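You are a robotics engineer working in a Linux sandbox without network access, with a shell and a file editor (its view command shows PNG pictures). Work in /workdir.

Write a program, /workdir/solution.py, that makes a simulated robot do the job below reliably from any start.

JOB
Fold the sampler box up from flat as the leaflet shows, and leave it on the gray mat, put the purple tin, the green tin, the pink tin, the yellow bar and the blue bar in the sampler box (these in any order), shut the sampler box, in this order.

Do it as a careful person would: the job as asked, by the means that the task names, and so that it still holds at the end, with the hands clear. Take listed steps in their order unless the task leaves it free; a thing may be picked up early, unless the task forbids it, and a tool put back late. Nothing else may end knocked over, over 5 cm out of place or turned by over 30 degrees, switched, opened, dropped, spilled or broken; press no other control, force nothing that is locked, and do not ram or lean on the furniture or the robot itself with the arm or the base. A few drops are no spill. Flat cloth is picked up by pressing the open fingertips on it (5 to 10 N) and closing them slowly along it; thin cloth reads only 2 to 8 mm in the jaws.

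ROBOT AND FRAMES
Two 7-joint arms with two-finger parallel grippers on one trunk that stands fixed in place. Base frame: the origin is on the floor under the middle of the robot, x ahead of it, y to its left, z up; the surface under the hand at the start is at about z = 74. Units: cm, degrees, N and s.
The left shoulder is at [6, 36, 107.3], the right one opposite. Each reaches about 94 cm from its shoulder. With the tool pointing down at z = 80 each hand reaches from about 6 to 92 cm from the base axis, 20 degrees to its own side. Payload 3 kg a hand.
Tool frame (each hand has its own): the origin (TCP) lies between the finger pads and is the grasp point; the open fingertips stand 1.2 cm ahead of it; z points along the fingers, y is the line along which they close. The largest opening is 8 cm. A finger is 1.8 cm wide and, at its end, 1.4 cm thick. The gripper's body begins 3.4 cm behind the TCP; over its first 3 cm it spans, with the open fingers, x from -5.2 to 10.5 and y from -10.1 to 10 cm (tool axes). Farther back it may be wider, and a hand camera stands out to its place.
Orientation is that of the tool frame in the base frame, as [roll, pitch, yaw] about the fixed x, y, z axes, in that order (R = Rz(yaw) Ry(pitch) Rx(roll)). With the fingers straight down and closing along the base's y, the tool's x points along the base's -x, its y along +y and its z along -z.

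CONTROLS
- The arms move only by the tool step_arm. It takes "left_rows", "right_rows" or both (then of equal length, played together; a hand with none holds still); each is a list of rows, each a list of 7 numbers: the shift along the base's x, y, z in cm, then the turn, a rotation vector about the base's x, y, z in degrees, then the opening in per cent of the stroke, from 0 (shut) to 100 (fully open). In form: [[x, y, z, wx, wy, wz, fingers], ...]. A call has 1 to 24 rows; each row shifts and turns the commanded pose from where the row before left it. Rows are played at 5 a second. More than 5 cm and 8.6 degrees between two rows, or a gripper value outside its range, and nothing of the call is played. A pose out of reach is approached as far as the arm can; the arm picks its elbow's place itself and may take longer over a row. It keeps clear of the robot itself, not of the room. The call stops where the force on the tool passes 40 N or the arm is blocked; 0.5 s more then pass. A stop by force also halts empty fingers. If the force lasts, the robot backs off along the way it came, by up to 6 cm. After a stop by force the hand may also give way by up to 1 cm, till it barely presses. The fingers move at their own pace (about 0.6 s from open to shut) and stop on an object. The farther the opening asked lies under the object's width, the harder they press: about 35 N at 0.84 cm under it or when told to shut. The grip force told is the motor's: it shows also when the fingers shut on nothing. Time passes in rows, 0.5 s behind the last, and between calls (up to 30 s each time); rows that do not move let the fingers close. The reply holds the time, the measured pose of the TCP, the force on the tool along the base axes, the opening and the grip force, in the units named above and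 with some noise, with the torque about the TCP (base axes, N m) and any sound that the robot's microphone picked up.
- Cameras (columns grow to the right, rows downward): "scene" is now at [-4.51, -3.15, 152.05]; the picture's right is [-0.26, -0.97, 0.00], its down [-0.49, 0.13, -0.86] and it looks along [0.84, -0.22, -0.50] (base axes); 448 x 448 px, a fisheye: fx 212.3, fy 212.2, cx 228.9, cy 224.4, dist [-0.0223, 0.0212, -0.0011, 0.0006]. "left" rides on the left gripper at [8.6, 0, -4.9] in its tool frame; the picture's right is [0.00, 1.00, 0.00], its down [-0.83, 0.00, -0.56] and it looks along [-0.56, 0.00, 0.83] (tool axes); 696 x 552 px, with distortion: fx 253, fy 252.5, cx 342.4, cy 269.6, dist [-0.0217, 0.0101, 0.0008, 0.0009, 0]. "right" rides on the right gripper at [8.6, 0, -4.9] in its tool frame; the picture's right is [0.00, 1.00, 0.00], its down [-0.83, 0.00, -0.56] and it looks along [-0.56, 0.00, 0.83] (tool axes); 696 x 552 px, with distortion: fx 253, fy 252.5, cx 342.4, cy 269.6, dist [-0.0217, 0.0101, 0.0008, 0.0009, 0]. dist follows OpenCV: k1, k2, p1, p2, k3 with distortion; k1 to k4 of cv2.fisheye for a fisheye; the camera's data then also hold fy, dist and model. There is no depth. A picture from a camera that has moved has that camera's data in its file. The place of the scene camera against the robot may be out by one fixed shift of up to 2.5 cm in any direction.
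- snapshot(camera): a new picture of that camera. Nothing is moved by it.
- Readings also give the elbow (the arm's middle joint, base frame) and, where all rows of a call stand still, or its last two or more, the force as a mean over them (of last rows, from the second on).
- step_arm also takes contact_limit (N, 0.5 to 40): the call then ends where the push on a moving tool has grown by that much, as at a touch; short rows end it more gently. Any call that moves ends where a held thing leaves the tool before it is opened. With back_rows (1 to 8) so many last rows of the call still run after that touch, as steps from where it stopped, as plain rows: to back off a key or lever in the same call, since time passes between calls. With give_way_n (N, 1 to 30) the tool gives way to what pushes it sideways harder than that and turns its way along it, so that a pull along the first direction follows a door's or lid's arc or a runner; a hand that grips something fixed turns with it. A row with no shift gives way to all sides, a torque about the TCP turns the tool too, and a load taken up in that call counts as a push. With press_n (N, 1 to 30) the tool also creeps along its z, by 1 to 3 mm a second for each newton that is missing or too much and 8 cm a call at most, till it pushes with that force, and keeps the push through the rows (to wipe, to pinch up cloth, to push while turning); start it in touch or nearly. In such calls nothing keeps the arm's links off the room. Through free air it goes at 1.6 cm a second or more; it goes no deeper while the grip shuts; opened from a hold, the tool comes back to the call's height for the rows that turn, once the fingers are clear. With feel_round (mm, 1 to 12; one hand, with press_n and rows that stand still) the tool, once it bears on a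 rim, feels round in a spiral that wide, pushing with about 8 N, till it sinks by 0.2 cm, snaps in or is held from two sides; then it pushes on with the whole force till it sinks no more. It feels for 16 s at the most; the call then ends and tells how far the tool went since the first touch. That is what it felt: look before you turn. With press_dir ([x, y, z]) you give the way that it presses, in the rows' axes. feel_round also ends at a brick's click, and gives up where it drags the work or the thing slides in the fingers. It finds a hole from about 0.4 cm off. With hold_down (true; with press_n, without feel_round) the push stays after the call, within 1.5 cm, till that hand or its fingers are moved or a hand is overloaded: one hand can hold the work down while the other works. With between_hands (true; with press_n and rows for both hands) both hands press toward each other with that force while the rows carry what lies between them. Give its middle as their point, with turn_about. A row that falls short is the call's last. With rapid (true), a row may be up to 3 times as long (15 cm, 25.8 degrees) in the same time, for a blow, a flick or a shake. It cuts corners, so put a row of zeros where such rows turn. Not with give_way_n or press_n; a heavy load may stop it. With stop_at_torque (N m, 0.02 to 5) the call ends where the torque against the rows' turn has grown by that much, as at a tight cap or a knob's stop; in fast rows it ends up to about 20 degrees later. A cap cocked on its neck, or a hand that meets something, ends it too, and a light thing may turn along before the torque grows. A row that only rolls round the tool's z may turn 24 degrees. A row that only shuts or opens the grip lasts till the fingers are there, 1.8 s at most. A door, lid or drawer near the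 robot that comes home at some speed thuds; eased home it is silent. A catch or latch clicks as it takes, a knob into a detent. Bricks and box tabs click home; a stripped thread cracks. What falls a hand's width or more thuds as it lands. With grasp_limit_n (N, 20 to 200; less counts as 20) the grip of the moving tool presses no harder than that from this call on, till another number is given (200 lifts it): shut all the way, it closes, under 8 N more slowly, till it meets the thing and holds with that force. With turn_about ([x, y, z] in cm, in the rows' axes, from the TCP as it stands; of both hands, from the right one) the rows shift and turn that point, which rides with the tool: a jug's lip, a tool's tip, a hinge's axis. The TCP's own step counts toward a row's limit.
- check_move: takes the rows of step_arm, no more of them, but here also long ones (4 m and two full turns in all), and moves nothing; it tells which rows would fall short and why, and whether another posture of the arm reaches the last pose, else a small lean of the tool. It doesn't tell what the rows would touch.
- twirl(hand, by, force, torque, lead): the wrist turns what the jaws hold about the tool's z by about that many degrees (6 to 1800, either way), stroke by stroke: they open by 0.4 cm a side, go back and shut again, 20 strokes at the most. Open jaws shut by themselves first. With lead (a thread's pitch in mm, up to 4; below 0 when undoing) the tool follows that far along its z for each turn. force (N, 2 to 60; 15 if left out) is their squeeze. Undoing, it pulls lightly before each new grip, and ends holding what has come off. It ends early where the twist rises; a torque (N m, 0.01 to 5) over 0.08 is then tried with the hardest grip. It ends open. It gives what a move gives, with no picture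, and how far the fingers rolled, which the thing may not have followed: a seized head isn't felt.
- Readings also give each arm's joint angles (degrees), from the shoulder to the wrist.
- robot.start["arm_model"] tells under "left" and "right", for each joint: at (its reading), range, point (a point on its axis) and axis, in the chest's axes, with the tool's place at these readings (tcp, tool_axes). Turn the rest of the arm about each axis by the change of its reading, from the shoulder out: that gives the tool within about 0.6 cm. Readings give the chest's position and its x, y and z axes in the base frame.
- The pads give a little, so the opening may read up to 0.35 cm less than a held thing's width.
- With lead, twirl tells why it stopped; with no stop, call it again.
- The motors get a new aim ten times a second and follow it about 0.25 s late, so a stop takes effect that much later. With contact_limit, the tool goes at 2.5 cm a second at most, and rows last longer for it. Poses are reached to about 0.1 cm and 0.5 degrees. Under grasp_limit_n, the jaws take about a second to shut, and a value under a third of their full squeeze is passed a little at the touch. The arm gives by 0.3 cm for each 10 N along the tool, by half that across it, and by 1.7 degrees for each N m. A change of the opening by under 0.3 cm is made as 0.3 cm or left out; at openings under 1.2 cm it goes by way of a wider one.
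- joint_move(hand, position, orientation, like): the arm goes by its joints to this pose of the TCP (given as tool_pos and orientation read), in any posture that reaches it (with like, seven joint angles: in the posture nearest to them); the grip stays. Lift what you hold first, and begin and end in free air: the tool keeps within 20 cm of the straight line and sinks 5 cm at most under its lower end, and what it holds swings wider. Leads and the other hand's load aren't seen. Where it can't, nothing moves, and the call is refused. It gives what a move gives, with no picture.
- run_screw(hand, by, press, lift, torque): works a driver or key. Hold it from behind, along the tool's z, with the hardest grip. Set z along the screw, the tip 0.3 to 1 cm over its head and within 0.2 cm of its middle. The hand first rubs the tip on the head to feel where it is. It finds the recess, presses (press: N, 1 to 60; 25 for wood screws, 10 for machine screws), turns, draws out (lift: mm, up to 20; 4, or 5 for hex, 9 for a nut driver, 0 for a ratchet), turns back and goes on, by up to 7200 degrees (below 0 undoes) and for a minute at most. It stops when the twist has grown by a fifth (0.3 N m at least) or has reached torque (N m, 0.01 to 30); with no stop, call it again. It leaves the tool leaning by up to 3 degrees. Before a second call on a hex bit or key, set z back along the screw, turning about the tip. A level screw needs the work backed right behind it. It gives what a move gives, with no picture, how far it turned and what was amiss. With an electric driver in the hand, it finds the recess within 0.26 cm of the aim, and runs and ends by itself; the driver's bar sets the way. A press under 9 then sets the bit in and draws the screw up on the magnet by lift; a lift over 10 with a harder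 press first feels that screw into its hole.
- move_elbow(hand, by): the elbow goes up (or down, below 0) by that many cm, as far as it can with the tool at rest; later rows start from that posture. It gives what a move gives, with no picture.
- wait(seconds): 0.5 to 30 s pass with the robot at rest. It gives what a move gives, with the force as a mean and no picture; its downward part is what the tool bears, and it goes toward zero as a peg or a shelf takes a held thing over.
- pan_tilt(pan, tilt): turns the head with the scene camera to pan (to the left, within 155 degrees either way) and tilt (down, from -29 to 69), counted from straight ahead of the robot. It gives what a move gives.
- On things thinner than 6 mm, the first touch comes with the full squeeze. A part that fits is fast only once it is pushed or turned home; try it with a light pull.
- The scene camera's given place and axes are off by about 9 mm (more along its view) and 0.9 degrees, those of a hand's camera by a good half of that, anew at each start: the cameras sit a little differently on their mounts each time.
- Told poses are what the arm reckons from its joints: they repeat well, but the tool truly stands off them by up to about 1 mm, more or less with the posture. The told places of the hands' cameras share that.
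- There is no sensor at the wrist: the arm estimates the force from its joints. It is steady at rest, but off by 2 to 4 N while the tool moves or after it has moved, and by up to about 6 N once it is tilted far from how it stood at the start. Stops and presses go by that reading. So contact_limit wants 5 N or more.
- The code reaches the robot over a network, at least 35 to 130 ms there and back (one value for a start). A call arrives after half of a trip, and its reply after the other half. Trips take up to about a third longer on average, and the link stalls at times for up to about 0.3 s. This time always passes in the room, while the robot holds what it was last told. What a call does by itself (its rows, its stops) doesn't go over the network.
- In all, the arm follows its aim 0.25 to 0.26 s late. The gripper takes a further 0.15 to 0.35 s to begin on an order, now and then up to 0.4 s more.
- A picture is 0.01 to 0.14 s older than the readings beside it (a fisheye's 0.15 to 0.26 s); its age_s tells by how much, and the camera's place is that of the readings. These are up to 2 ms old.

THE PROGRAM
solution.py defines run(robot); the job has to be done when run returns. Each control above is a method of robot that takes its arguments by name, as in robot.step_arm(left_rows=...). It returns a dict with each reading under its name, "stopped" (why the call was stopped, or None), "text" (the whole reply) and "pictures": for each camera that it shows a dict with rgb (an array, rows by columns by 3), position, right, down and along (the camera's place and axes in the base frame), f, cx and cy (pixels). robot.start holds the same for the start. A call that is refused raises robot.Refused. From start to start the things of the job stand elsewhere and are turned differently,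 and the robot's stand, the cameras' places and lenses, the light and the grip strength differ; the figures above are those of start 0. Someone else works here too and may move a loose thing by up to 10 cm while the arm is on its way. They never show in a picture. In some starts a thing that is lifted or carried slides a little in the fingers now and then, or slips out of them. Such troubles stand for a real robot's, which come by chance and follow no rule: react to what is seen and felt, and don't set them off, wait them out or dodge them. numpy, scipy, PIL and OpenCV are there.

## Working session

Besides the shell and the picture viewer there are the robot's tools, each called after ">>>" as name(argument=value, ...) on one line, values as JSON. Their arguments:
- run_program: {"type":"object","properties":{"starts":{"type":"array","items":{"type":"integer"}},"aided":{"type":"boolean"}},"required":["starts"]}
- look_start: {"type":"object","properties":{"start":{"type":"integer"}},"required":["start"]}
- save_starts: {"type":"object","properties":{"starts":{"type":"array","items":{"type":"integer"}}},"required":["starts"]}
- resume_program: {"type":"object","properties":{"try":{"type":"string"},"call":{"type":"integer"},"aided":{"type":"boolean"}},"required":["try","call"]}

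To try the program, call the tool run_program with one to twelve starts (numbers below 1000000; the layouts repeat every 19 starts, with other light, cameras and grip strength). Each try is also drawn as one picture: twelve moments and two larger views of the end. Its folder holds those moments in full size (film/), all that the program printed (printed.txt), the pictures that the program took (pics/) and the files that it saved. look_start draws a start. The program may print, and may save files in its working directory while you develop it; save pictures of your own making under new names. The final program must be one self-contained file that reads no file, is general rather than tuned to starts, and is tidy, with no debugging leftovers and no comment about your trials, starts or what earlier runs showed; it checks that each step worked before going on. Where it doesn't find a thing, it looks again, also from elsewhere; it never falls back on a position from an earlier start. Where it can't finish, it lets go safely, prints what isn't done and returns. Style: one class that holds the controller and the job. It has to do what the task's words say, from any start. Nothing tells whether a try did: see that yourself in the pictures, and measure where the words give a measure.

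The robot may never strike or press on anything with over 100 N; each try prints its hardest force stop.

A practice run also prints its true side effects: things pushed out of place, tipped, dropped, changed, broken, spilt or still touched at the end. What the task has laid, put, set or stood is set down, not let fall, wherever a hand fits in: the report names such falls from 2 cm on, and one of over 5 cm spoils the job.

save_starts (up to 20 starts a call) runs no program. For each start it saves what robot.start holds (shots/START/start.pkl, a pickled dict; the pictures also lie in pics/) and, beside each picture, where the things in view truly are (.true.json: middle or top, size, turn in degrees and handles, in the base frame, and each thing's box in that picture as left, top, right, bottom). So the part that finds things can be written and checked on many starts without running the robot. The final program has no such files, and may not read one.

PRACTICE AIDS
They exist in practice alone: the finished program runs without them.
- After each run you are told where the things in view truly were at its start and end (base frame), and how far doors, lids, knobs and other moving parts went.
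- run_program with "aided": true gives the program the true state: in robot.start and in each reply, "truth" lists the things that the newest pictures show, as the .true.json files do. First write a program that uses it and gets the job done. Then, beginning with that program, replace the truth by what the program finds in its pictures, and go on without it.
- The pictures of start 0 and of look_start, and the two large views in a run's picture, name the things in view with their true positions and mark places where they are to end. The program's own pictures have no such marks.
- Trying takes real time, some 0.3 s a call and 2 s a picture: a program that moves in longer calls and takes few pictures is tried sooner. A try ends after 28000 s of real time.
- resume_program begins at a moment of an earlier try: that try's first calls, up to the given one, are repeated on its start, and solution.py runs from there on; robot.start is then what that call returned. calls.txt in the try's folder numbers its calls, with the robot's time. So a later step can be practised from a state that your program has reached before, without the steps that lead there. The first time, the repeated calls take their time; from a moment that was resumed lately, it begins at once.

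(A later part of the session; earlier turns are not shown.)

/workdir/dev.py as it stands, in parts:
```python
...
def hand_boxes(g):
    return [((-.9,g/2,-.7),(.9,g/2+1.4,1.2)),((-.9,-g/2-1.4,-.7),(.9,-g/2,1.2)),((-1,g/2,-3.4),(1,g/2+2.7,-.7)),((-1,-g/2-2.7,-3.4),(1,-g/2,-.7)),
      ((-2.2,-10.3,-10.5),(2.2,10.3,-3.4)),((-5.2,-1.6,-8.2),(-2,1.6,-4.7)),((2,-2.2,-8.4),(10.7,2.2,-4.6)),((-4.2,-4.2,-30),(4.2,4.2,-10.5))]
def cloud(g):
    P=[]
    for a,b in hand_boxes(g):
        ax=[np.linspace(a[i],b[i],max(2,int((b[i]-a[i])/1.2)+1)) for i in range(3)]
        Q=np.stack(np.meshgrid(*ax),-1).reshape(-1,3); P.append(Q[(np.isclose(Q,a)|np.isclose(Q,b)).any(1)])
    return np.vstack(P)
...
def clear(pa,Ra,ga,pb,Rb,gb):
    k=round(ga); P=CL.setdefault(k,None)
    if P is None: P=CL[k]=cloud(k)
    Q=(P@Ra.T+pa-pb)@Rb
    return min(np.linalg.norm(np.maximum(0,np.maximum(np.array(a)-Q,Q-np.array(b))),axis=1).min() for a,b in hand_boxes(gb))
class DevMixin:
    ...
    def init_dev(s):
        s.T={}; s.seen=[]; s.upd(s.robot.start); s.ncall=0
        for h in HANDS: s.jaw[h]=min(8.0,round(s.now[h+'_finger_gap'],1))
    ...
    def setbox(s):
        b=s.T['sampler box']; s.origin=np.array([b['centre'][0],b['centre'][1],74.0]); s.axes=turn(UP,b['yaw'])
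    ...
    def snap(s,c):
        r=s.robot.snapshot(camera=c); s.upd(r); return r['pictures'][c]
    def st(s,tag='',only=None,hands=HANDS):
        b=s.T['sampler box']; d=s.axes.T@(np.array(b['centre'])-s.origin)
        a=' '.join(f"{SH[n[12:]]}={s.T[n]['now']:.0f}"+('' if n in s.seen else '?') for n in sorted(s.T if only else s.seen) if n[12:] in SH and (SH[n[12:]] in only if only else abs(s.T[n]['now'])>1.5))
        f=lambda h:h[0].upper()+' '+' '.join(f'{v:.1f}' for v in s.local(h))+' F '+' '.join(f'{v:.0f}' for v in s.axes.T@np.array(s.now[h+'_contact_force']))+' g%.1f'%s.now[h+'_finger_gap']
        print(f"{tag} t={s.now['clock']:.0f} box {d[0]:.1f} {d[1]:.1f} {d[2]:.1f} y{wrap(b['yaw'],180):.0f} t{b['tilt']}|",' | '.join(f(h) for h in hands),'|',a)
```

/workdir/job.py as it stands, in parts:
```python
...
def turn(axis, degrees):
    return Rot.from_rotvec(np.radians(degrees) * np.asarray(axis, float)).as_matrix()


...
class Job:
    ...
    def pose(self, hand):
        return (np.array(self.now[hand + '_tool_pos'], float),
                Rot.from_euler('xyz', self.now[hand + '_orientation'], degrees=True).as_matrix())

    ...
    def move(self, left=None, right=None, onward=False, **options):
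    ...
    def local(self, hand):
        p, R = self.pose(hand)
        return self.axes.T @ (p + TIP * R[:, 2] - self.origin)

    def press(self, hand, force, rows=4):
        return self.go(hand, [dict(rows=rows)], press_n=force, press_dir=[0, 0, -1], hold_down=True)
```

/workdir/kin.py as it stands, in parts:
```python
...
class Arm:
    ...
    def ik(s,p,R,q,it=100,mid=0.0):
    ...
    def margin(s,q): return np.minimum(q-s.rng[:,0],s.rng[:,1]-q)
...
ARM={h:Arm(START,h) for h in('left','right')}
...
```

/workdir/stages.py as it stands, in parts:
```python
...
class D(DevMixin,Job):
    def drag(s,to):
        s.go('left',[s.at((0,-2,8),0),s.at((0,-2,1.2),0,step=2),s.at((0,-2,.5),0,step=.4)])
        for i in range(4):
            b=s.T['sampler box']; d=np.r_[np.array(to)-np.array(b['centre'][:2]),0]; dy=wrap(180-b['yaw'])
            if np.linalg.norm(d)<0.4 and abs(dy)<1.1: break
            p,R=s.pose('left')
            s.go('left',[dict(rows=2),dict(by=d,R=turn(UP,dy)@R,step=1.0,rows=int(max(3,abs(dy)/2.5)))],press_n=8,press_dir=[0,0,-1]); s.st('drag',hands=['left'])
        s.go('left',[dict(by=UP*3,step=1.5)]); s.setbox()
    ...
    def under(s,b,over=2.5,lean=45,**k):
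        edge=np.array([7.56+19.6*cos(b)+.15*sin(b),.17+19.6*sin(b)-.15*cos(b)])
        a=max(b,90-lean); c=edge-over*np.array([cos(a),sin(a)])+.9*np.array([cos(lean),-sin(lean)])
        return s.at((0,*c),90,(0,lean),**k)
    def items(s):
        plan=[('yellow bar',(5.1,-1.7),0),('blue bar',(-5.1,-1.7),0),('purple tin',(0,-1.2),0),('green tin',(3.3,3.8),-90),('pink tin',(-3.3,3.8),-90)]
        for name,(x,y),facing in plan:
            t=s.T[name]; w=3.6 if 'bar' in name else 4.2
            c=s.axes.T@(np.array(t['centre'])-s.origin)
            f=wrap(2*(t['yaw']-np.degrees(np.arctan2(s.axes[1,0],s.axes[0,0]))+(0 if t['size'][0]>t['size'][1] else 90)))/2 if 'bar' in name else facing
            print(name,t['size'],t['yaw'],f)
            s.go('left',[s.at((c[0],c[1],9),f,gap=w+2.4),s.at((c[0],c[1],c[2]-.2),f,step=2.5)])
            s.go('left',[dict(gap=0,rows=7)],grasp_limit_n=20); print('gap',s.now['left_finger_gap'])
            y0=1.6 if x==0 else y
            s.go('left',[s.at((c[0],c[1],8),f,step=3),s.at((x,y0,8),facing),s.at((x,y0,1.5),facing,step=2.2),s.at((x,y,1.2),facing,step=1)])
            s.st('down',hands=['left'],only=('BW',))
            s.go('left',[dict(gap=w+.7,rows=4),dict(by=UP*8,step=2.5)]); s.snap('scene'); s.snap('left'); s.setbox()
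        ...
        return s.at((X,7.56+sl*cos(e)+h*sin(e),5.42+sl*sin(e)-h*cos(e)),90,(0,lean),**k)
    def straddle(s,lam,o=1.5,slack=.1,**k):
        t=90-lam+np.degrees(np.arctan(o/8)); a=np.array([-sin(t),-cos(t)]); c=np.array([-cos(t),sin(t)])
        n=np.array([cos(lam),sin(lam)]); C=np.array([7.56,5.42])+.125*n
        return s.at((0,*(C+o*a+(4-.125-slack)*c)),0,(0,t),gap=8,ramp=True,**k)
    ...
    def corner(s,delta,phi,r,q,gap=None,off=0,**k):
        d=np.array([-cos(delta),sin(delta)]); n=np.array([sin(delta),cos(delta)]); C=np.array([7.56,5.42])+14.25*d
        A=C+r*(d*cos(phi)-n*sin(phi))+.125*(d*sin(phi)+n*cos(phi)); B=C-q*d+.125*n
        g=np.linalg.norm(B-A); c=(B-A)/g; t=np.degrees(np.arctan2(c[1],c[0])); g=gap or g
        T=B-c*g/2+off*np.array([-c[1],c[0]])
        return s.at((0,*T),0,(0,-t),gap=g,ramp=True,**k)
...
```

View /workdir/pics/s.png

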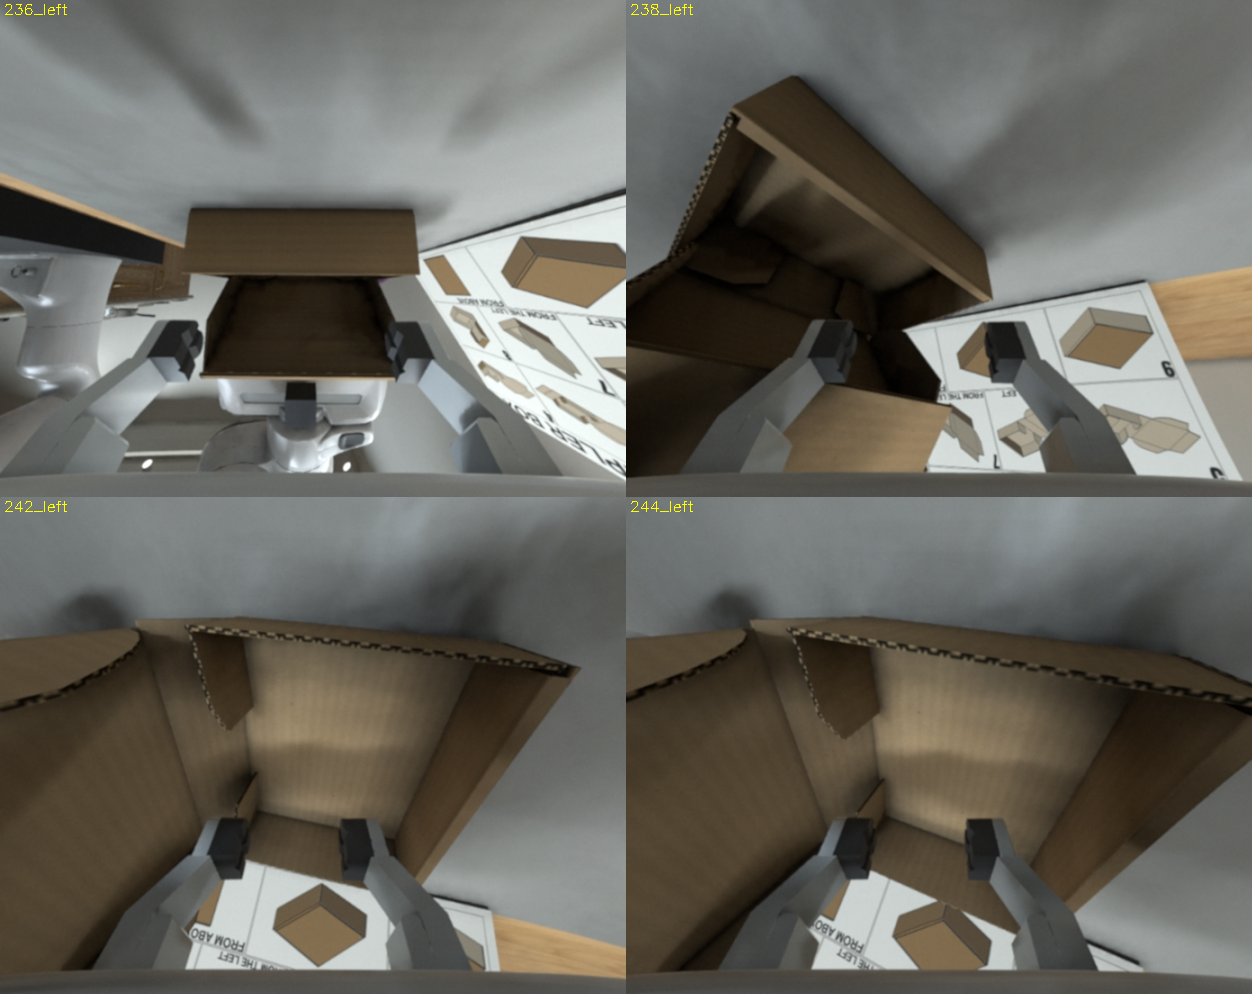

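```bash
cd /workdir && cat > mock.py <<'E'
"""Offline stand-in: integrates rows, tracks joints, reports clearances."""
import numpy as np, cv2
from stages import *
from kin import ARM
class Fake:
    def __init__(s,poses,box=(55,-9,180)):
        s.P={h:[np.array(poses[h][0],float),poses[h][1].copy(),8.0] for h in HANDS}; s.t=0; s.box=box
        s.q={h:ARM[h].ik(*s.P[h][:2],ARM[h].q0,300,mid=.002)[0] for h in HANDS}; s.start=s.read(); s.reset(); s.log=[]
    def reset(s): s.w=dict(hand=99,wrist=99,left=99,right=99,dq=0,err=0,low=99)
    def read(s):
        r=dict(stopped=None,text='',clock=s.t,truth=[dict(name='sampler box',centre=[s.box[0],s.box[1],74.2],yaw=s.box[2],tilt=0)],pictures={c:None for c in('scene','left','right')})
        for h,(p,R,g) in s.P.items():
            r.update({h+'_tool_pos':p.copy(),h+'_orientation':Rot.from_matrix(R).as_euler('xyz',degrees=True),h+'_finger_gap':g,h+'_contact_force':[0,0,0]})
        return r
    def step_arm(s,left_rows=None,right_rows=None,**o):
        rows=dict(left=left_rows,right=right_rows)
        for i in range(len(left_rows or right_rows)):
            ch={}
            for h in HANDS:
                if rows[h]:
                    r=rows[h][i]; assert np.linalg.norm(r[:3])<=5 and np.linalg.norm(r[3:6])<=8.6,r
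                    s.P[h]=[s.P[h][0]+r[:3],turn(r[3:6],1)@s.P[h][1],r[6]*.08]
                    q,e=ARM[h].ik(*s.P[h][:2],s.q[h],30); s.w['dq']=max(s.w['dq'],abs(q-s.q[h]).max()); s.q[h]=q; s.w['err']=max(s.w['err'],e)
                    s.w[h]=min(s.w[h],ARM[h].margin(q).min()); p,R,g=s.P[h]
                    s.w['low']=min(s.w['low'],(cloud(g)[cloud(g)[:,2]<-3]@R.T+p)[:,2].min()-74)
                p,R,g=s.P[h]; ch[h]=np.array([p-R[:,2]*d for d in (11,14,17,20,23)])
            s.w['wrist']=min(s.w['wrist'],np.linalg.norm(ch['left'][:,None]-ch['right'],axis=2).min())
            if np.linalg.norm(s.P['left'][0]-s.P['right'][0])<30: s.w['hand']=min(s.w['hand'],clear(*s.P['left'],*s.P['right']))
            s.t+=.2
        s.t+=.5; return s.read()
    def wait(s,seconds): s.t+=seconds; return s.read()
    def snapshot(s,camera): return s.read()
class M(D):
    def play(s,rows,o): Job.play(s,rows,o)
    def st(s,tag='',**k):
        r=s.robot; print(f'{str(tag):9}',' '.join(f'{a}={b:.1f}' for a,b in r.w.items()),'| L',s.local('left').round(1),'R',s.local('right').round(1),'| q5,6',r.q['left'][4:6].round(),r.q['right'][4:6].round()); r.reset()
        r.log.append((tag,{h:(s.axes.T@(p-s.origin),s.axes.T@R,g) for h,(p,R,g) in r.P.items()}))
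def make(box=(55,-9,180),left=((0,-7.7,10.5),0),right=((0,29,6),90,(0,45))):
    j=Job.__new__(Job); j.origin=np.array([box[0],box[1],74.]); j.axes=turn(UP,box[2]); a,b=j.at(*left),j.at(*right)
    s=M(Fake(dict(left=(a['p'],a['R']),right=(b['p'],b['R'])),box)); s.init_dev(); s.setbox(); return s
def draw(s,states,out='pics/s.png',cols=3):
    ims=[]
    for tag,H in s.robot.log:
        if tag not in states: continue
        im=np.full((330,480,3),255,np.uint8); px=lambda P: np.round(np.c_[240+P[:,0]*10,320-P[:,1]*10]).astype(np.int32)
        b,l,f=states[tag]; P=[np.array([7.56,.17])]
        for a,L in((b,5.25),(b+l,14.25),(b+l+f,4.4)): P.append(P[-1]+L*np.array([cos(a),sin(a)]))
        cv2.polylines(im,[px(np.array(P)),px(np.array([[7.3,5.4],[7.3,.17],[-7.56,.17],[-7.56,5.42],[-7,5.42],[-7,.2]]))],False,(0,90,160),2)
        for h,c in(('left',(200,0,0)),('right',(0,130,0))):
            p,R,g=H[h]
            for a,b in hand_boxes(g):
                Q=np.array([[x,y,z] for x in(a[0],b[0]) for y in(a[1],b[1]) for z in(a[2],b[2])])@R.T+p
                cv2.polylines(im,[cv2.convexHull(px(Q[:,1:]))],True,c,1)
        cv2.line(im,(0,320),(480,320),0); cv2.putText(im,str(tag),(5,15),0,.6,0); ims.append(cv2.copyMakeBorder(im,1,1,1,1,0))
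    while len(ims)%cols: ims.append(ims[0]*0)
    cv2.imwrite(out,np.vstack([np.hstack(ims[i:i+cols]) for i in range(0,len(ims),cols)]))
E
python3 - <<'E'
import re
t=open('stages.py').read()
i=t.index('    def straddle(')
t=t[:i]+'''    def corner(s,delta,lean,q,phi=None,gap=8,off=0,**k):
        d=np.array([-cos(delta),sin(delta)]); n=np.array([sin(delta),cos(delta)]); C=np.array([7.56,5.42])+14.25*d
        c=np.array([cos(lean),sin(lean)]); B=C-q*d+.125*n
        if phi is not None:
            m=d*sin(phi)+n*cos(phi); gap=((B-C)@m-.125)/(c@m)
        T=B-c*gap/2+off*np.array([-c[1],c[0]])
        return s.at((0,*T),0,(0,-lean),gap=gap,ramp=True,**k)
    def on(s,lam,sl,**k):
        e=90+lam; lean=45; h=.125+.9*abs(cos(e-lean))
        return s.at((0,7.56+sl*cos(e)+h*sin(e),5.42+sl*sin(e)-h*cos(e)),90,(0,lean),**k)
    def shut(s,b0=28):
        O=('BW','LID','FL','LW','RW')
        def st(t): s.st(t,only=O)
        at=lambda y,z,**k: s.at((0,y-4.5*cos(20),z-4*sin(20)),0,(0,-20),**k)
        s.move(left=[at(-7.3,10,gap=8),at(-7.3,6.8,step=2),at(-7.3,5.9,step=.4)],right=[s.under(b0-2,-1,gap=0),s.under(b0+1)])
        s.press('left',10); st('hold')
        s.go('right',[s.under(b,2.3) for b in np.linspace(b0+8,92,10)]+[s.on(l,sl) for l,sl in ((12,11),(18,9.5),(24,8))]); st(24)
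        s.go('left',[dict(by=UP*1.3,step=.7),at(-13,9,step=2),at(-15,16)])
        s.go('right',[s.on(l,sl) for l,sl in ((32,7),(40,6.5),(48,6),(54,6))]); st(54)
        s.go('left',[s.corner(36,30,2.5,off=7),s.corner(36,30,2.5,off=2)]); s.snap('left'); st('over')
        s.go('left',[s.corner(31,30,2.5,step=1)]); s.snap('left'); st('taken')
        back=lambda y,z,**k: s.at((0,y+.74,z-.52),90,(0,35),**k)
        s.go('right',[dict(by=s.axes@[0,3,0],step=1.5),back(10,7,gap=8),back(9,4.8,step=1.5),back(7.7,4.8,step=.5)]); st('back')
        s.go('left',[s.corner(26,16,2.5,62),s.corner(24,18,2.6,82,rows=3),s.corner(24,22,2.7,104,rows=4),dict(rows=2)]); s.snap('left'); st('in')
        s.go('left',[s.corner(18,22,3.0,103,rows=3),s.corner(13,22,3.3,101,rows=3)]); s.snap('left'); st(77)
        s.go('left',[s.corner(11,18,3.3,rows=8)]); s.snap('left'); st('open')
        s.go('left',[s.corner(d,18,3.3,rows=2) for d in (7,3,0,-2)],contact_limit=20); s.snap('left'); st('down')
        s.wait(8); st('held')
        s.go('left',[dict(by=UP*8,step=1)]); s.snap('left'); s.snap('right'); st('left off')
        s.go('right',[dict(by=s.axes@[0,2,0],step=.5),dict(by=UP*10)]); s.snap('scene'); s.snap('right'); st('free'); s.wait(20); s.snap('right'); st('later')
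'''
open('stages.py','w').write(t)
E
python3 - <<'E'
from mock import *
s=make(); s.shut()
draw(s,{'hold':(31,0,61),24:(90,24,61),54:(90,54,61),'over':(90,54,61),'taken':(90,59,61),'back':(90,59,61),'in':(90,66,104),77:(90,77,101),'down':(90,92,88)})
E
```

```text
hold      hand=99.0 wrist=45.6 left=48.0 right=43.9 dq=10.1 err=0.0 low=3.7 | L [  0.  -11.5   4.5] R [-0.  23.6  7.1] | q5,6 [ 7. 15.] [55. 50.]
24        hand=7.6 wrist=29.6 left=99.0 right=39.4 dq=3.4 err=0.0 low=5.8 | L [  0.  -11.5   4.5] R [-0.   4.7 12.9] | q5,6 [ 7. 15.] [67. 40.]
54        hand=7.5 wrist=29.4 left=41.6 right=42.7 dq=5.6 err=0.0 low=5.7 | L [  0.  -19.2  14.6] R [-0.   2.9  9.2] | q5,6 [16. 27.] [70. 36.]
over      hand=4.8 wrist=24.4 left=43.5 right=99.0 dq=3.7 err=0.0 low=11.0 | L [ 0.  -6.3 12.2] R [-0.   2.9  9.2] | q5,6 [18. 17.] [70. 36.]
taken     hand=3.1 wrist=23.6 left=47.6 right=99.0 dq=1.2 err=0.0 low=8.4 | L [ 0.  -5.9  9.6] R [-0.   2.9  9.2] | q5,6 [17. 15.] [70. 36.]
back      hand=4.5 wrist=25.1 left=99.0 right=41.5 dq=4.7 err=0.0 low=2.9 | L [ 0.  -5.9  9.6] R [-0.   8.4  4.3] | q5,6 [17. 15.] [61. 29.]
in        hand=6.4 wrist=25.2 left=52.2 right=99.0 dq=9.9 err=0.0 low=9.9 | L [ 0.  -4.5  9.6] R [-0.   8.4  4.3] | q5,6 [11. 20.] [61. 29.]
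77        hand=5.6 wrist=25.2 left=50.9 right=99.0 dq=0.5 err=0.0 low=7.7 | L [ 0.  -4.8  7.3] R [-0.   8.4  4.3] | q5,6 [11. 18.] [61. 29.]
open      hand=5.7 wrist=25.3 left=51.1 right=99.0 dq=0.5 err=0.0 low=7.6 | L [ 0.  -7.   6.4] R [-0.   8.4  4.3] | q5,6 [ 8. 19.] [61. 29.]
down      hand=6.4 wrist=26.4 left=50.0 right=99.0 dq=0.5 err=0.0 low=5.1 | L [ 0.  -7.2  3.9] R [-0.   8.4  4.3] | q5,6 [ 7. 17.] [61. 29.]
held      hand=99.0 wrist=99.0 left=99.0 right=99.0 dq=0.0 err=0.0 low=99.0 | L [ 0.  -7.2  3.9] R [-0.   8.4  4.3] | q5,6 [ 7. 17.] [61. 29.]
left off  hand=6.4 wrist=26.5 left=50.9 right=99.0 dq=1.4 err=0.0 low=6.1 | L [ 0.  -7.2 11.9] R [-0.   8.4  4.3] | q5,6 [ 9. 25.] [61. 29.]
free      hand=8.4 wrist=28.4 left=99.0 right=38.9 dq=5.3 err=0.0 low=2.9 | L [ 0.  -7.2 11.9] R [-0.  10.4 14.3] | q5,6 [ 9. 25.] [54. 39.]
later     hand=99.0 wrist=99.0 left=99.0 right=99.0 dq=0.0 err=0.0 low=99.0 | L [ 0.  -7.2 11.9] R [-0.  10.4 14.3] | q5,6 [ 9. 25.] [54. 39.]
```

View /workdir/pics/s.png

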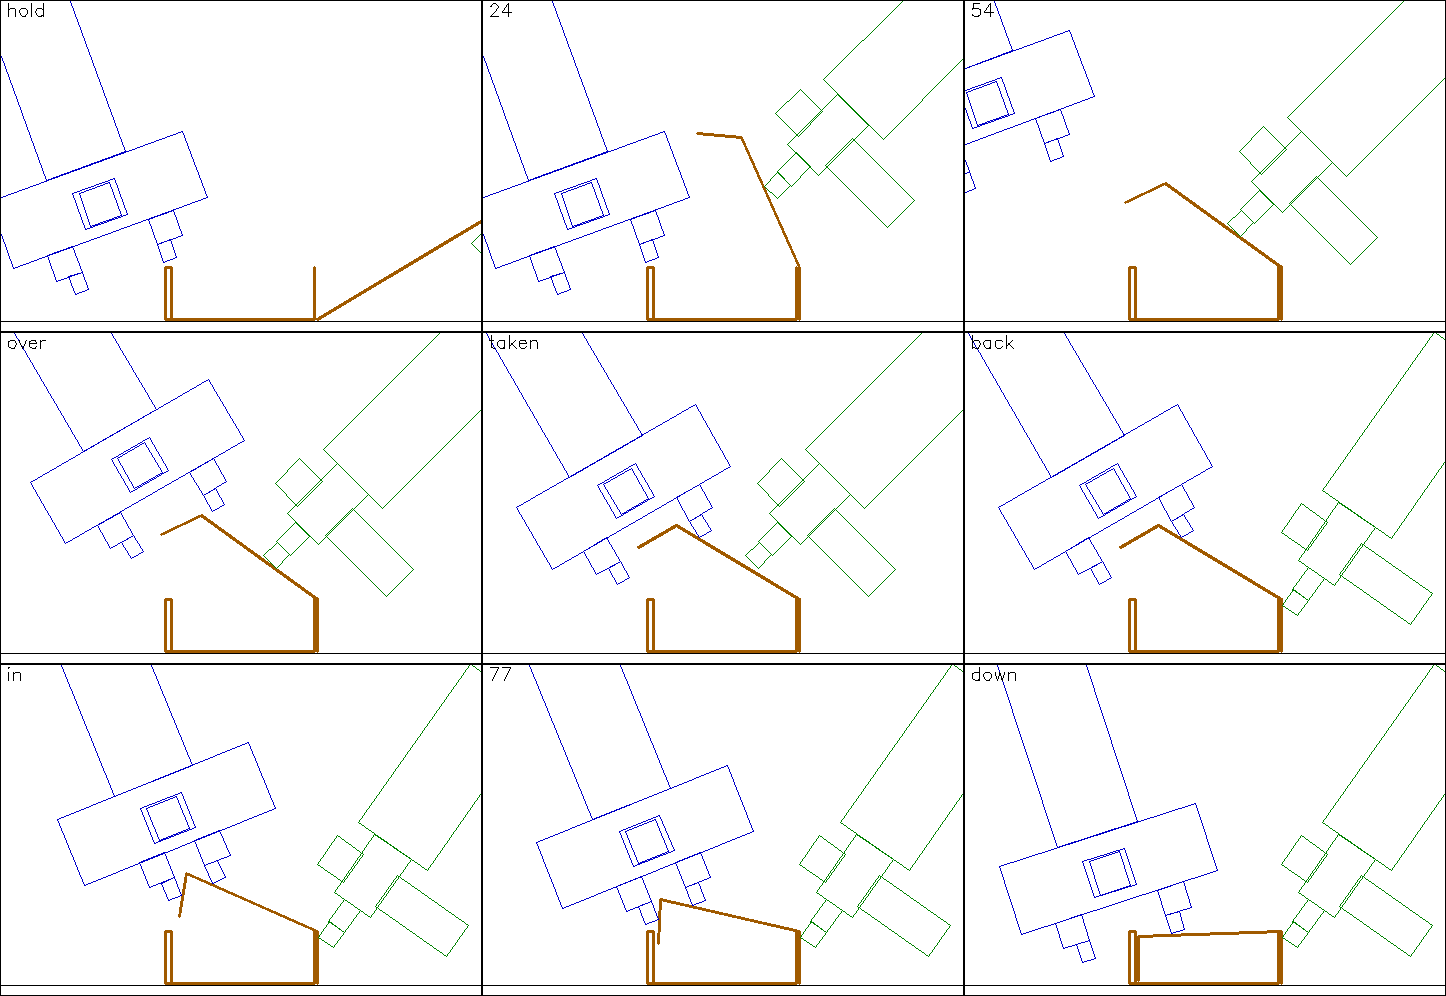

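```bash
cd /workdir && cat > solution.py <<'E'
import sys
sys.path.insert(0,'/workdir')
from stages import *
def run(robot):
    s=D(robot); s.init_dev(); s.snap('scene'); s.snap('left'); s.snap('right'); s.setbox()
    s.items()
    s.shut()
E
```

```text
(no output)
```

>>> resume_program(try="041_start8", call=178, aided=true)

```text
start 8: the program ran to its end; ended at 482 s after 60 calls; force stops 0; side effects: sampler lid is still touched; picture: runs/043_start8/film.png
truly, at the start (base frame, cm): sampler box middle [58.5, -7.8, 74.2], turned 174.0 degrees; gray mat top [57.1, -6.0, 74.0], turned -90.0 degrees; purple tin middle [58.8, 23.8, 75.9], turned -125.0 degrees; sampler box inside top [58.5, -7.9, 74.3], turned 174.0 degrees; green tin middle [51.4, 29.0, 75.9], turned -125.0 degrees; pink tin middle [44.1, 34.1, 75.9], turned -125.0 degrees; yellow bar middle [59.9, 32.3, 75.9], turned -125.0 degrees; blue bar middle [51.7, 38.0, 75.9], turned -125.0 degrees; cream prep board middle [53.6, 32.0, 74.5], turned -125.0 degrees; sampler box back wall middle [57.3, -17.9, 74.2], turned to -0.0 degrees (shut 90.0, open 0.0); sampler box right side middle [46.8, -6.4, 74.2], turned to -0.0 degrees (shut 90.0, open 0.0); sampler box right back ear middle [45.7, -16.5, 74.2], turned to 0.0 degrees (shut 90.0, open 0.0); sampler box left side middle [70.2, -9.1, 74.2], turned to -0.0 degrees (shut 90.0, open 0.0); sampler box front wall middle [59.6, 2.4, 74.2], turned to -0.0 degrees (shut 90.0, open 0.0); sampler box left back ear middle [69.0, -19.2, 74.2], turned to 0.0 degrees (shut 90.0, open 0.0); sampler box lid middle [56.2, -27.6, 74.2], turned to 0.0 degrees (shut 90.0, open 0.0)
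truly, at the end (base frame, cm): sampler box middle [55.0, -2.3, 74.2], turned -178.0 degrees; gray mat top [57.1, -6.0, 74.0], turned -90.0 degrees; purple tin middle [55.1, -1.5, 75.2], turned -126.0 degrees; sampler box inside top [55.0, -2.5, 74.3], turned -178.0 degrees; green tin middle [52.0, -6.6, 75.2], turned -126.0 degrees; pink tin middle [58.6, -6.3, 75.2], turned -124.0 degrees; yellow bar middle [49.9, -1.2, 75.2], turned -88.0 degrees; blue bar middle [60.3, -0.8, 75.2], turned -89.0 degrees; sampler box lid flap middle [55.5, -19.0, 92.5], turned to 63.1 degrees (shut 90.0, open 0.0); sampler box lid middle [55.4, -16.6, 84.5], turned to 8.0 degrees (shut 90.0, open 0.0); sampler box wall top middle [54.8, 5.0, 79.4], turned to 89.2 degrees (shut 90.0, open 0.0); sampler box left lid wing middle [63.9, -14.8, 85.8], turned to 97.0 degrees (shut 90.0, open 0.0); sampler box right lid wing middle [46.9, -15.3, 85.8], turned to 97.0 degrees (shut 90.0, open 0.0); sampler box inner wall middle [54.9, 4.6, 76.8], turned to 90.0 degrees (shut 90.0, open 0.0); sampler box front wall middle [54.8, 5.3, 76.8], turned to 89.5 degrees (shut 90.0, open 0.0); sampler box left side middle [64.2, -2.1, 76.8], turned to 89.2 degrees (shut 90.0, open 0.0)
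truly, parts that move: sampler box back wall turns from 90 (shut) to 0 (open) degrees: -0 at the start, -0 to 90.6 on the way, 54.2 at the end; sampler box right side turns from 90 (shut) to 0 (open) degrees: -0 at the start, -0 to 89.2 on the way, 89.2 at the end; sampler box right back ear turns from 90 (shut) to 0 (open) degrees: 0 at the start, 0 to 95.7 on the way, 95.6 at the end; sampler box left side turns from 90 (shut) to 0 (open) degrees: -0 at the start, -0 to 89.2 on the way, 89.2 at the end; sampler box front wall turns from 90 (shut) to 0 (open) degrees: -0 at the start, -0 to 89.5 on the way, 89.5 at the end; sampler box left back ear turns from 90 (shut) to 0 (open) degrees: 0 at the start, 0 to 94.2 on the way, 94.1 at the end; sampler box lid turns from 90 (shut) to 0 (open) degrees: 0 at the start, -0.2 to 23.4 on the way, 8 at the end; sampler box lid flap turns from 90 (shut) to 0 (open) degrees: 60.8 at the start, 60.8 to 119.9 on the way, 63.1 at the end
yellow bar [3.6, 5.2, 1.8] -125.0 -37.0
gap 3.54
down t=362 box -0.1 0.0 0.1 y182 t0| L 5.1 -1.6 1.4 F 0 0 2 g3.5 | BW=31?
blue bar [3.6, 5.2, 1.8] -125.0 -37.0
gap 3.54
down t=376 box 0.0 0.0 0.2 y182 t0| L -5.1 -1.7 1.2 F -2 2 0 g3.5 | BW=31?
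purple tin [4.2, 4.2, 1.8] -125.0 0
gap 4.11
down t=390 box 0.0 0.0 0.2 y182 t0| L -0.0 -1.2 1.2 F 0 1 -0 g4.1 | BW=31?
green tin [4.2, 4.2, 1.8] -125.0 -90
gap 4.11
down t=404 box 0.0 0.0 0.2 y182 t0| L 3.2 3.8 1.2 F -1 2 0 g4.1 | BW=31
pink tin [4.2, 4.2, 1.8] -125.0 -90
gap 4.11
down t=419 box 0.0 0.0 0.2 y182 t0| L -3.4 3.7 1.2 F -2 1 -0 g4.1 | BW=31
hold t=427 box 0.0 0.0 0.2 y182 t0| L -0.0 -11.4 4.0 F 1 1 9 g8.0 | R 0.0 23.7 7.2 F 1 1 1 g0.0 | BW=31? LW=97 LID=-0 FL=61 RW=97
24 t=430 box 0.0 0.0 0.2 y182 t0| L -0.0 -11.4 4.0 F 2 2 9 g8.0 | R 0.1 4.7 12.9 F 2 2 1 g0.0 | BW=91 LW=97 LID=23 FL=61 RW=97
54 t=434 box 0.1 -6.0 0.2 y182 t0| L 0.1 -19.3 14.1 F -2 1 0 g8.0 | R 0.0 2.9 9.2 F 1 2 1 g0.0 | BW=82 LW=97 LID=12 FL=61 RW=97
over t=435 box -0.0 -6.8 0.2 y181 t0| L -0.1 -6.3 12.3 F -2 3 -0 g8.0 | R 0.0 2.9 9.2 F 2 2 1 g0.0 | BW=78 LW=97 LID=8 FL=86 RW=97
taken t=437 box -0.0 -7.1 0.2 y181 t0| L 0.0 -6.0 9.6 F -2 1 1 g8.0 | R 0.0 2.9 9.2 F 2 2 0 g0.0 | BW=76 LW=97 LID=10 FL=120 RW=97
back t=439 box -0.0 -7.1 0.2 y181 t0| L 0.1 -6.0 9.5 F -3 2 0 g8.0 | R 0.0 8.4 4.3 F 1 1 0 g8.0 | BW=55 LW=97 LID=8 FL=120? RW=97?
in t=442 box -0.0 -7.1 0.2 y181 t0| L 0.0 -4.5 9.6 F -1 0 -1 g3.3 | R 0.0 8.4 4.2 F 1 1 1 g8.0 | BW=55 LW=97 LID=8 FL=120? RW=97
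77 t=444 box -0.0 -7.1 0.2 y181 t0| L -0.0 -4.8 7.3 F -0 1 1 g3.7 | R 0.0 8.4 4.2 F 1 1 1 g8.0 | BW=55 LW=97? LID=8 FL=120? RW=97?
open t=446 box -0.0 -7.1 0.2 y181 t0| L -0.0 -7.0 6.5 F -2 0 1 g8.0 | R 0.0 8.4 4.2 F 1 1 1 g8.0 | BW=55 LW=97? LID=8 FL=120? RW=97?
down t=448 box -0.1 -7.2 0.2 y181 t0| L -0.0 -7.1 4.3 F -3 4 7 g7.9 | R 0.1 8.4 4.3 F 1 1 1 g8.0 | BW=54 LW=97? LID=8 FL=120? RW=97?
held t=457 box -0.1 -7.2 0.2 y181 t0| L -0.0 -7.1 4.3 F -3 4 7 g7.9 | R 0.1 8.4 4.3 F 1 1 1 g8.0 | BW=54 LW=97? LID=8 FL=120? RW=97?
left off t=459 box 0.0 -7.3 0.2 y182 t0| L 0.0 -7.2 11.9 F -2 1 -1 g8.0 | R 0.0 8.4 4.2 F 1 1 1 g8.0 | BW=54 LW=97 LID=8 FL=120? RW=97
free t=462 box 0.0 -7.3 0.2 y182 t0| L 0.0 -7.2 11.9 F -2 1 -0 g8.0 | R 0.1 10.4 14.3 F 1 2 -0 g8.0 | BW=54? LW=97 LID=8 FL=63 RW=97
later t=482 box 0.0 -7.3 0.2 y182 t0| L 0.0 -7.2 11.9 F -1 1 -0 g8.0 | R 0.1 10.4 14.3 F 2 1 -1 g8.0 | BW=54? LW=97 LID=8 FL=63 RW=97
```

```bash
cd /workdir; grep -n -A14 -m1 " 41[89]\.[0-9] s" runs/043_start8/calls.txt | cut -c1-60; python3 - <<'E'
t=open('stages.py').read()
a=t.index("        s.go('right',[s.under(b,2.3) for b in np.linspace(b0+8,92,10)]"); b=t.index("        s.go('left',[s.corner(36,30,2.5,off=7)")
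t=t[:a]+'''        s.go('right',[s.under(b,1.6) for b in np.linspace(b0+8,92,10)]+[s.on(l,13.2) for l in (12,18,24,29)]); st(29)
        s.go('left',[dict(by=UP*1,step=.7),at(-13,7.5,step=2),at(-15,16)]); st('off')
        s.go('right',[s.on(l,sl) for l,sl in ((36,13),(43,12.5),(50,12),(56,11))]); st(56)
        s.go('right',[s.on(56,6.5,step=1.2)]); st('slid')
'''+t[b:]
t=t.replace("s.corner(36,30,2.5,off=7),s.corner(36,30,2.5,off=2)","s.corner(34,25,2.5,off=7),s.corner(34,25,2.5,off=2)").replace("s.corner(31,30,2.5,step=1)","s.corner(30,25,2.5,step=1)")
open('stages.py','w').write(t)
E
python3 - <<'E'
from mock import *
s=make(); s.shut()
draw(s,{29:(90,29,61),'off':(90,29,61),56:(90,56,61),'slid':(90,56,61),'over':(90,56,61),'taken':(90,60,61)})
E
sed -i '/s.items()/d' solution.py
```

```text
208:208 418.9 s step_arm
209-209 421.5 s step_arm
210-210 421.6 s snapshot
211-211 421.7 s snapshot
212-212 425.7 s step_arm
213-213 427.1 s step_arm
214-214 430.3 s step_arm
215-215 432.5 s step_arm
216-216 433.8 s step_arm
217-217 435.4 s step_arm
218-218 435.5 s snapshot
219-219 436.7 s step_arm
220-220 436.8 s snapshot
221-221 439.2 s step_arm
222-222 442.0 s step_arm
hold      hand=99.0 wrist=45.6 left=48.0 right=43.9 dq=10.1 err=0.0 low=3.7 | L [  0.  -11.5   4.5] R [-0.  23.6  7.1] | q5,6 [ 7. 15.] [55. 50.]
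29        hand=5.9 wrist=27.6 left=99.0 right=39.3 dq=4.0 err=0.0 low=6.3 | L [  0.  -11.5   4.5] R [-0.   1.5 17.1] | q5,6 [ 7. 15.] [65. 41.]
off       hand=5.5 wrist=27.3 left=41.6 right=99.0 dq=4.4 err=0.0 low=5.8 | L [  0.  -19.2  14.6] R [-0.   1.5 17.1] | q5,6 [15. 27.] [65. 41.]
56        hand=10.2 wrist=30.8 left=99.0 right=43.2 dq=2.6 err=0.0 low=8.4 | L [  0.  -19.2  14.6] R [ 0.  -1.4 11.8] | q5,6 [15. 27.] [70. 34.]
slid      hand=11.7 wrist=32.2 left=99.0 right=44.5 dq=1.3 err=0.0 low=5.8 | L [  0.  -19.2  14.6] R [-0.   2.3  9.3] | q5,6 [15. 27.] [70. 35.]
over      hand=4.0 wrist=23.3 left=43.9 right=99.0 dq=3.6 err=0.0 low=12.0 | L [ 0.  -6.6 12.2] R [-0.   2.3  9.3] | q5,6 [10. 20.] [70. 35.]
taken     hand=1.9 wrist=22.5 left=50.5 right=99.0 dq=1.2 err=0.0 low=9.5 | L [ 0.  -6.2  9.7] R [-0.   2.3  9.3] | q5,6 [ 9. 18.] [70. 35.]
back      hand=3.3 wrist=24.0 left=99.0 right=41.5 dq=4.8 err=0.0 low=2.9 | L [ 0.  -6.2  9.7] R [-0.   8.4  4.3] | q5,6 [ 9. 18.] [61. 29.]
in        hand=6.4 wrist=25.2 left=53.0 right=99.0 dq=5.9 err=0.0 low=10.0 | L [ 0.  -4.5  9.6] R [-0.   8.4  4.3] | q5,6 [ 6. 20.] [61. 29.]
77        hand=5.6 wrist=25.2 left=50.7 right=99.0 dq=0.5 err=0.0 low=7.7 | L [ 0.  -4.8  7.3] R [-0.   8.4  4.3] | q5,6 [ 6. 18.] [61. 29.]
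open      hand=5.7 wrist=25.3 left=50.9 right=99.0 dq=0.5 err=0.0 low=7.6 | L [ 0.  -7.   6.4] R [-0.   8.4  4.3] | q5,6 [ 3. 19.] [61. 29.]
down      hand=6.4 wrist=26.4 left=49.8 right=99.0 dq=0.5 err=0.0 low=5.1 | L [ 0.  -7.2  3.9] R [-0.   8.4  4.3] | q5,6 [ 3. 17.] [61. 29.]
held      hand=99.0 wrist=99.0 left=99.0 right=99.0 dq=0.0 err=0.0 low=99.0 | L [ 0.  -7.2  3.9] R [-0.   8.4  4.3] | q5,6 [ 3. 17.] [61. 29.]
left off  hand=6.4 wrist=26.5 left=50.7 right=99.0 dq=1.3 err=0.0 low=6.1 | L [ 0.  -7.2 11.9] R [-0.   8.4  4.3] | q5,6 [ 6. 25.] [61. 29.]
free      hand=8.4 wrist=28.4 left=99.0 right=38.9 dq=5.3 err=0.0 low=2.9 | L [ 0.  -7.2 11.9] R [-0.  10.4 14.3] | q5,6 [ 6. 25.] [53. 39.]
later     hand=99.0 wrist=99.0 left=99.0 right=99.0 dq=0.0 err=0.0 low=99.0 | L [ 0.  -7.2 11.9] R [-0.  10.4 14.3] | q5,6 [ 6. 25.] [53. 39.]
```

View /workdir/pics/s.png

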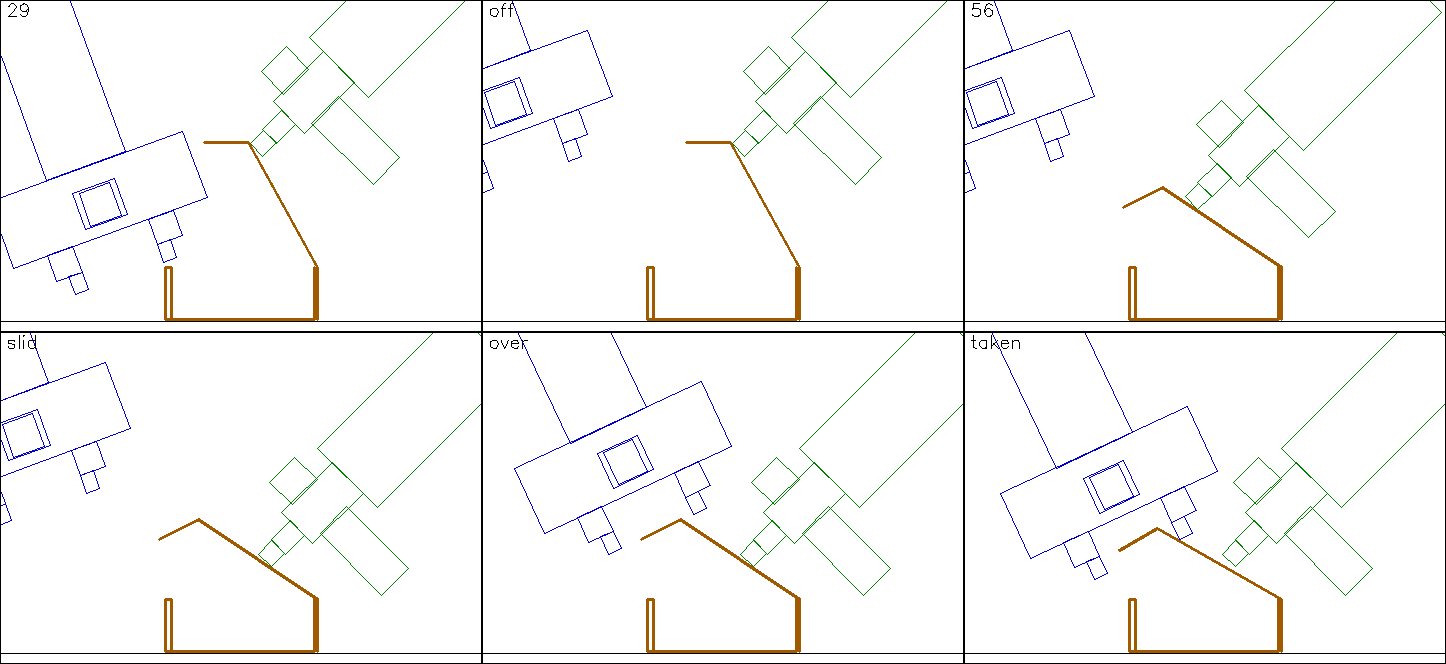

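```bash
cd /workdir && sed -i 's/s.on(l,13.2)/s.on(l,12.6)/; s/((36,13),(43,12.5),(50,12),(56,11))/((36,12.6),(43,12.3),(50,11.8),(56,11))/; s/s.under(b,1.6) for/s.under(b,2.0) for/; s/s.on(56,6.5,step=1.2)/s.on(56,6,step=1.2)/' stages.py
```

```text
(no output)
```

>>> resume_program(try="043_start8", call=211, aided=true)

```text
start 8: the program ran to its end; ended at 483 s after 31 calls; force stops 0; side effects: sampler lid is still touched; picture: runs/044_start8/film.png
truly, at the start (base frame, cm): sampler box middle [58.5, -7.8, 74.2], turned 174.0 degrees; gray mat top [57.1, -6.0, 74.0], turned -90.0 degrees; purple tin middle [58.8, 23.8, 75.9], turned -125.0 degrees; sampler box inside top [58.5, -7.9, 74.3], turned 174.0 degrees; green tin middle [51.4, 29.0, 75.9], turned -125.0 degrees; pink tin middle [44.1, 34.1, 75.9], turned -125.0 degrees; yellow bar middle [59.9, 32.3, 75.9], turned -125.0 degrees; blue bar middle [51.7, 38.0, 75.9], turned -125.0 degrees; cream prep board middle [53.6, 32.0, 74.5], turned -125.0 degrees; sampler box back wall middle [57.3, -17.9, 74.2], turned to -0.0 degrees (shut 90.0, open 0.0); sampler box right side middle [46.8, -6.4, 74.2], turned to -0.0 degrees (shut 90.0, open 0.0); sampler box right back ear middle [45.7, -16.5, 74.2], turned to 0.0 degrees (shut 90.0, open 0.0); sampler box left side middle [70.2, -9.1, 74.2], turned to -0.0 degrees (shut 90.0, open 0.0); sampler box front wall middle [59.6, 2.4, 74.2], turned to -0.0 degrees (shut 90.0, open 0.0); sampler box left back ear middle [69.0, -19.2, 74.2], turned to 0.0 degrees (shut 90.0, open 0.0); sampler box lid middle [56.2, -27.6, 74.2], turned to 0.0 degrees (shut 90.0, open 0.0)
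truly, at the end (base frame, cm): sampler box middle [55.2, -9.1, 74.2], turned -178.0 degrees; gray mat top [57.1, -6.0, 74.0], turned -90.0 degrees; purple tin middle [55.2, -8.2, 75.2], turned -126.0 degrees; green tin middle [52.2, -13.3, 75.2], turned -125.0 degrees; yellow bar middle [50.0, -7.8, 75.2], turned -88.0 degrees; blue bar middle [60.4, -7.5, 75.2], turned -89.0 degrees; sampler box lid flap middle [55.0, -3.3, 87.9], turned to 19.2 degrees (shut 90.0, open 0.0); sampler box wall top middle [54.9, -1.8, 79.4], turned to 89.1 degrees (shut 90.0, open 0.0); sampler box lid middle [55.3, -11.4, 83.4], turned to 62.2 degrees (shut 90.0, open 0.0); sampler box front wall middle [54.9, -1.6, 76.8], turned to 89.5 degrees (shut 90.0, open 0.0); sampler box right front ear middle [48.7, -2.1, 76.8], turned to 89.6 degrees (shut 90.0, open 0.0); sampler box left lid wing middle [63.8, -9.6, 81.9], turned to 95.3 degrees (shut 90.0, open 0.0); sampler box right lid wing middle [46.7, -10.3, 81.9], turned to 95.2 degrees (shut 90.0, open 0.0); sampler box back wall middle [55.5, -17.0, 76.8], turned to 83.8 degrees (shut 90.0, open 0.0); sampler box right back ear middle [49.2, -16.7, 76.8], turned to 89.7 degrees (shut 90.0, open 0.0); sampler box left side middle [64.3, -8.8, 76.8], turned to 89.2 degrees (shut 90.0, open 0.0)
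truly, parts that move: sampler box back wall turns from 90 (shut) to 0 (open) degrees: -0 at the start, -0 to 90.6 on the way, 83.8 at the end; sampler box right side turns from 90 (shut) to 0 (open) degrees: -0 at the start, -0 to 89.2 on the way, 89.2 at the end; sampler box right back ear turns from 90 (shut) to 0 (open) degrees: 0 at the start, 0 to 95.7 on the way, 89.7 at the end; sampler box left side turns from 90 (shut) to 0 (open) degrees: -0 at the start, -0 to 89.2 on the way, 89.2 at the end; sampler box front wall turns from 90 (shut) to 0 (open) degrees: -0 at the start, -0 to 89.5 on the way, 89.5 at the end; sampler box left back ear turns from 90 (shut) to 0 (open) degrees: 0 at the start, 0 to 94.2 on the way, 94.2 at the end; sampler box lid turns from 90 (shut) to 0 (open) degrees: 0 at the start, -0.2 to 90.5 on the way, 62.2 at the end; sampler box lid flap turns from 90 (shut) to 0 (open) degrees: 60.8 at the start, -0.9 to 78.6 on the way, 19.2 at the end
hold t=426 box -0.1 0.0 0.2 y182 t0| L 0.0 -11.3 4.0 F 3 -0 10 g8.0 | R 0.0 23.7 7.2 F 2 1 1 g0.0 | BW=31? LW=97 LID=-0 FL=61 RW=97
29 t=430 box -0.1 0.0 0.2 y182 t0| L -0.0 -11.4 4.0 F 2 1 10 g8.0 | R 0.1 1.7 16.6 F 2 2 1 g0.0 | BW=31? LW=97 LID=29 FL=61 RW=97
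off t=432 box -0.0 -0.2 0.2 y182 t0| L 0.1 -19.3 14.0 F -0 -0 -1 g8.0 | R 0.0 1.8 16.6 F 1 2 1 g0.0 | BW=91 LW=97 LID=28 FL=61 RW=97
56 t=433 box -0.0 -0.5 0.2 y182 t0| L 0.1 -19.3 14.1 F -0 -0 -1 g8.0 | R 0.1 -1.4 11.8 F 3 1 3 g0.0 | BW=91 LW=97 LID=54 FL=61 RW=97
slid t=435 box -0.0 -0.5 0.2 y182 t0| L 0.1 -19.3 14.0 F -0 0 -1 g8.0 | R -0.0 2.7 9.1 F 1 0 3 g0.0 | BW=90 LW=97 LID=52 FL=60 RW=97
over t=436 box -0.0 -0.6 0.2 y182 t0| L -0.0 -6.5 12.3 F -0 1 -1 g8.0 | R -0.0 2.7 9.1 F 1 1 2 g0.0 | BW=91 LW=97 LID=51 FL=60 RW=97
taken t=438 box -0.0 -0.6 0.2 y182 t0| L 0.0 -6.2 9.7 F -1 1 1 g8.0 | R -0.0 2.7 9.0 F 1 1 0 g0.0 | BW=91 LW=97 LID=58 FL=60 RW=97
back t=440 box -0.0 -0.6 0.2 y182 t0| L 0.0 -6.2 9.7 F -1 2 1 g8.0 | R -0.0 8.5 4.2 F 1 1 1 g8.0 | BW=91 LW=97? LID=58 FL=60 RW=97
in t=443 box -0.0 -0.5 0.2 y182 t0| L -0.1 -4.4 10.1 F -1 -3 8 g6.1 | R -0.0 8.5 4.3 F 2 1 1 g8.0 | BW=84 LW=97 LID=64 FL=79 RW=97?
77 t=445 box -0.1 -0.3 1.4 y182 t10| L -0.2 -5.2 7.5 F -2 -11 13 g6.8 | R -0.1 9.0 4.2 F 2 11 -2 g8.0 | BW=87 LW=95 LID=84 FL=56 RW=97?
open t=447 box 0.0 0.0 0.2 y182 t0| L 0.3 -6.6 5.8 F -3 1 0 g8.0 | R -0.0 8.5 4.3 F 2 2 2 g8.0 | BW=90 LW=95? LID=82 FL=47 RW=95
down t=449 box 0.0 0.0 0.2 y182 t0| L -0.0 -7.1 4.4 F 2 1 12 g8.0 | R 0.0 8.5 4.3 F 2 3 2 g8.0 | BW=88 LW=95 LID=90 FL=1 RW=95
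held t=458 box 0.0 0.0 0.2 y182 t0| L -0.1 -7.1 4.4 F 1 1 12 g8.0 | R 0.0 8.5 4.3 F 2 3 2 g8.0 | BW=89 LW=95 LID=90 FL=-1 RW=95
left off t=460 box -0.0 -0.5 0.2 y182 t0| L 0.0 -7.2 11.9 F -1 0 -0 g8.0 | R -0.0 8.5 4.3 F 2 2 2 g8.0 | BW=84 LW=95? LID=62 FL=19 RW=95
free t=462 box -0.0 -0.5 0.2 y182 t0| L -0.0 -7.2 11.9 F -2 -0 0 g8.0 | R 0.0 10.5 14.2 F 3 2 1 g8.0 | BW=84 LW=95 LID=62 FL=19 RW=95
later t=483 box -0.0 -0.5 0.2 y182 t0| L 0.0 -7.2 11.9 F -2 -0 0 g8.0 | R 0.0 10.5 14.2 F 3 2 1 g8.0 | BW=84 LW=95 LID=62 FL=19 RW=95
```

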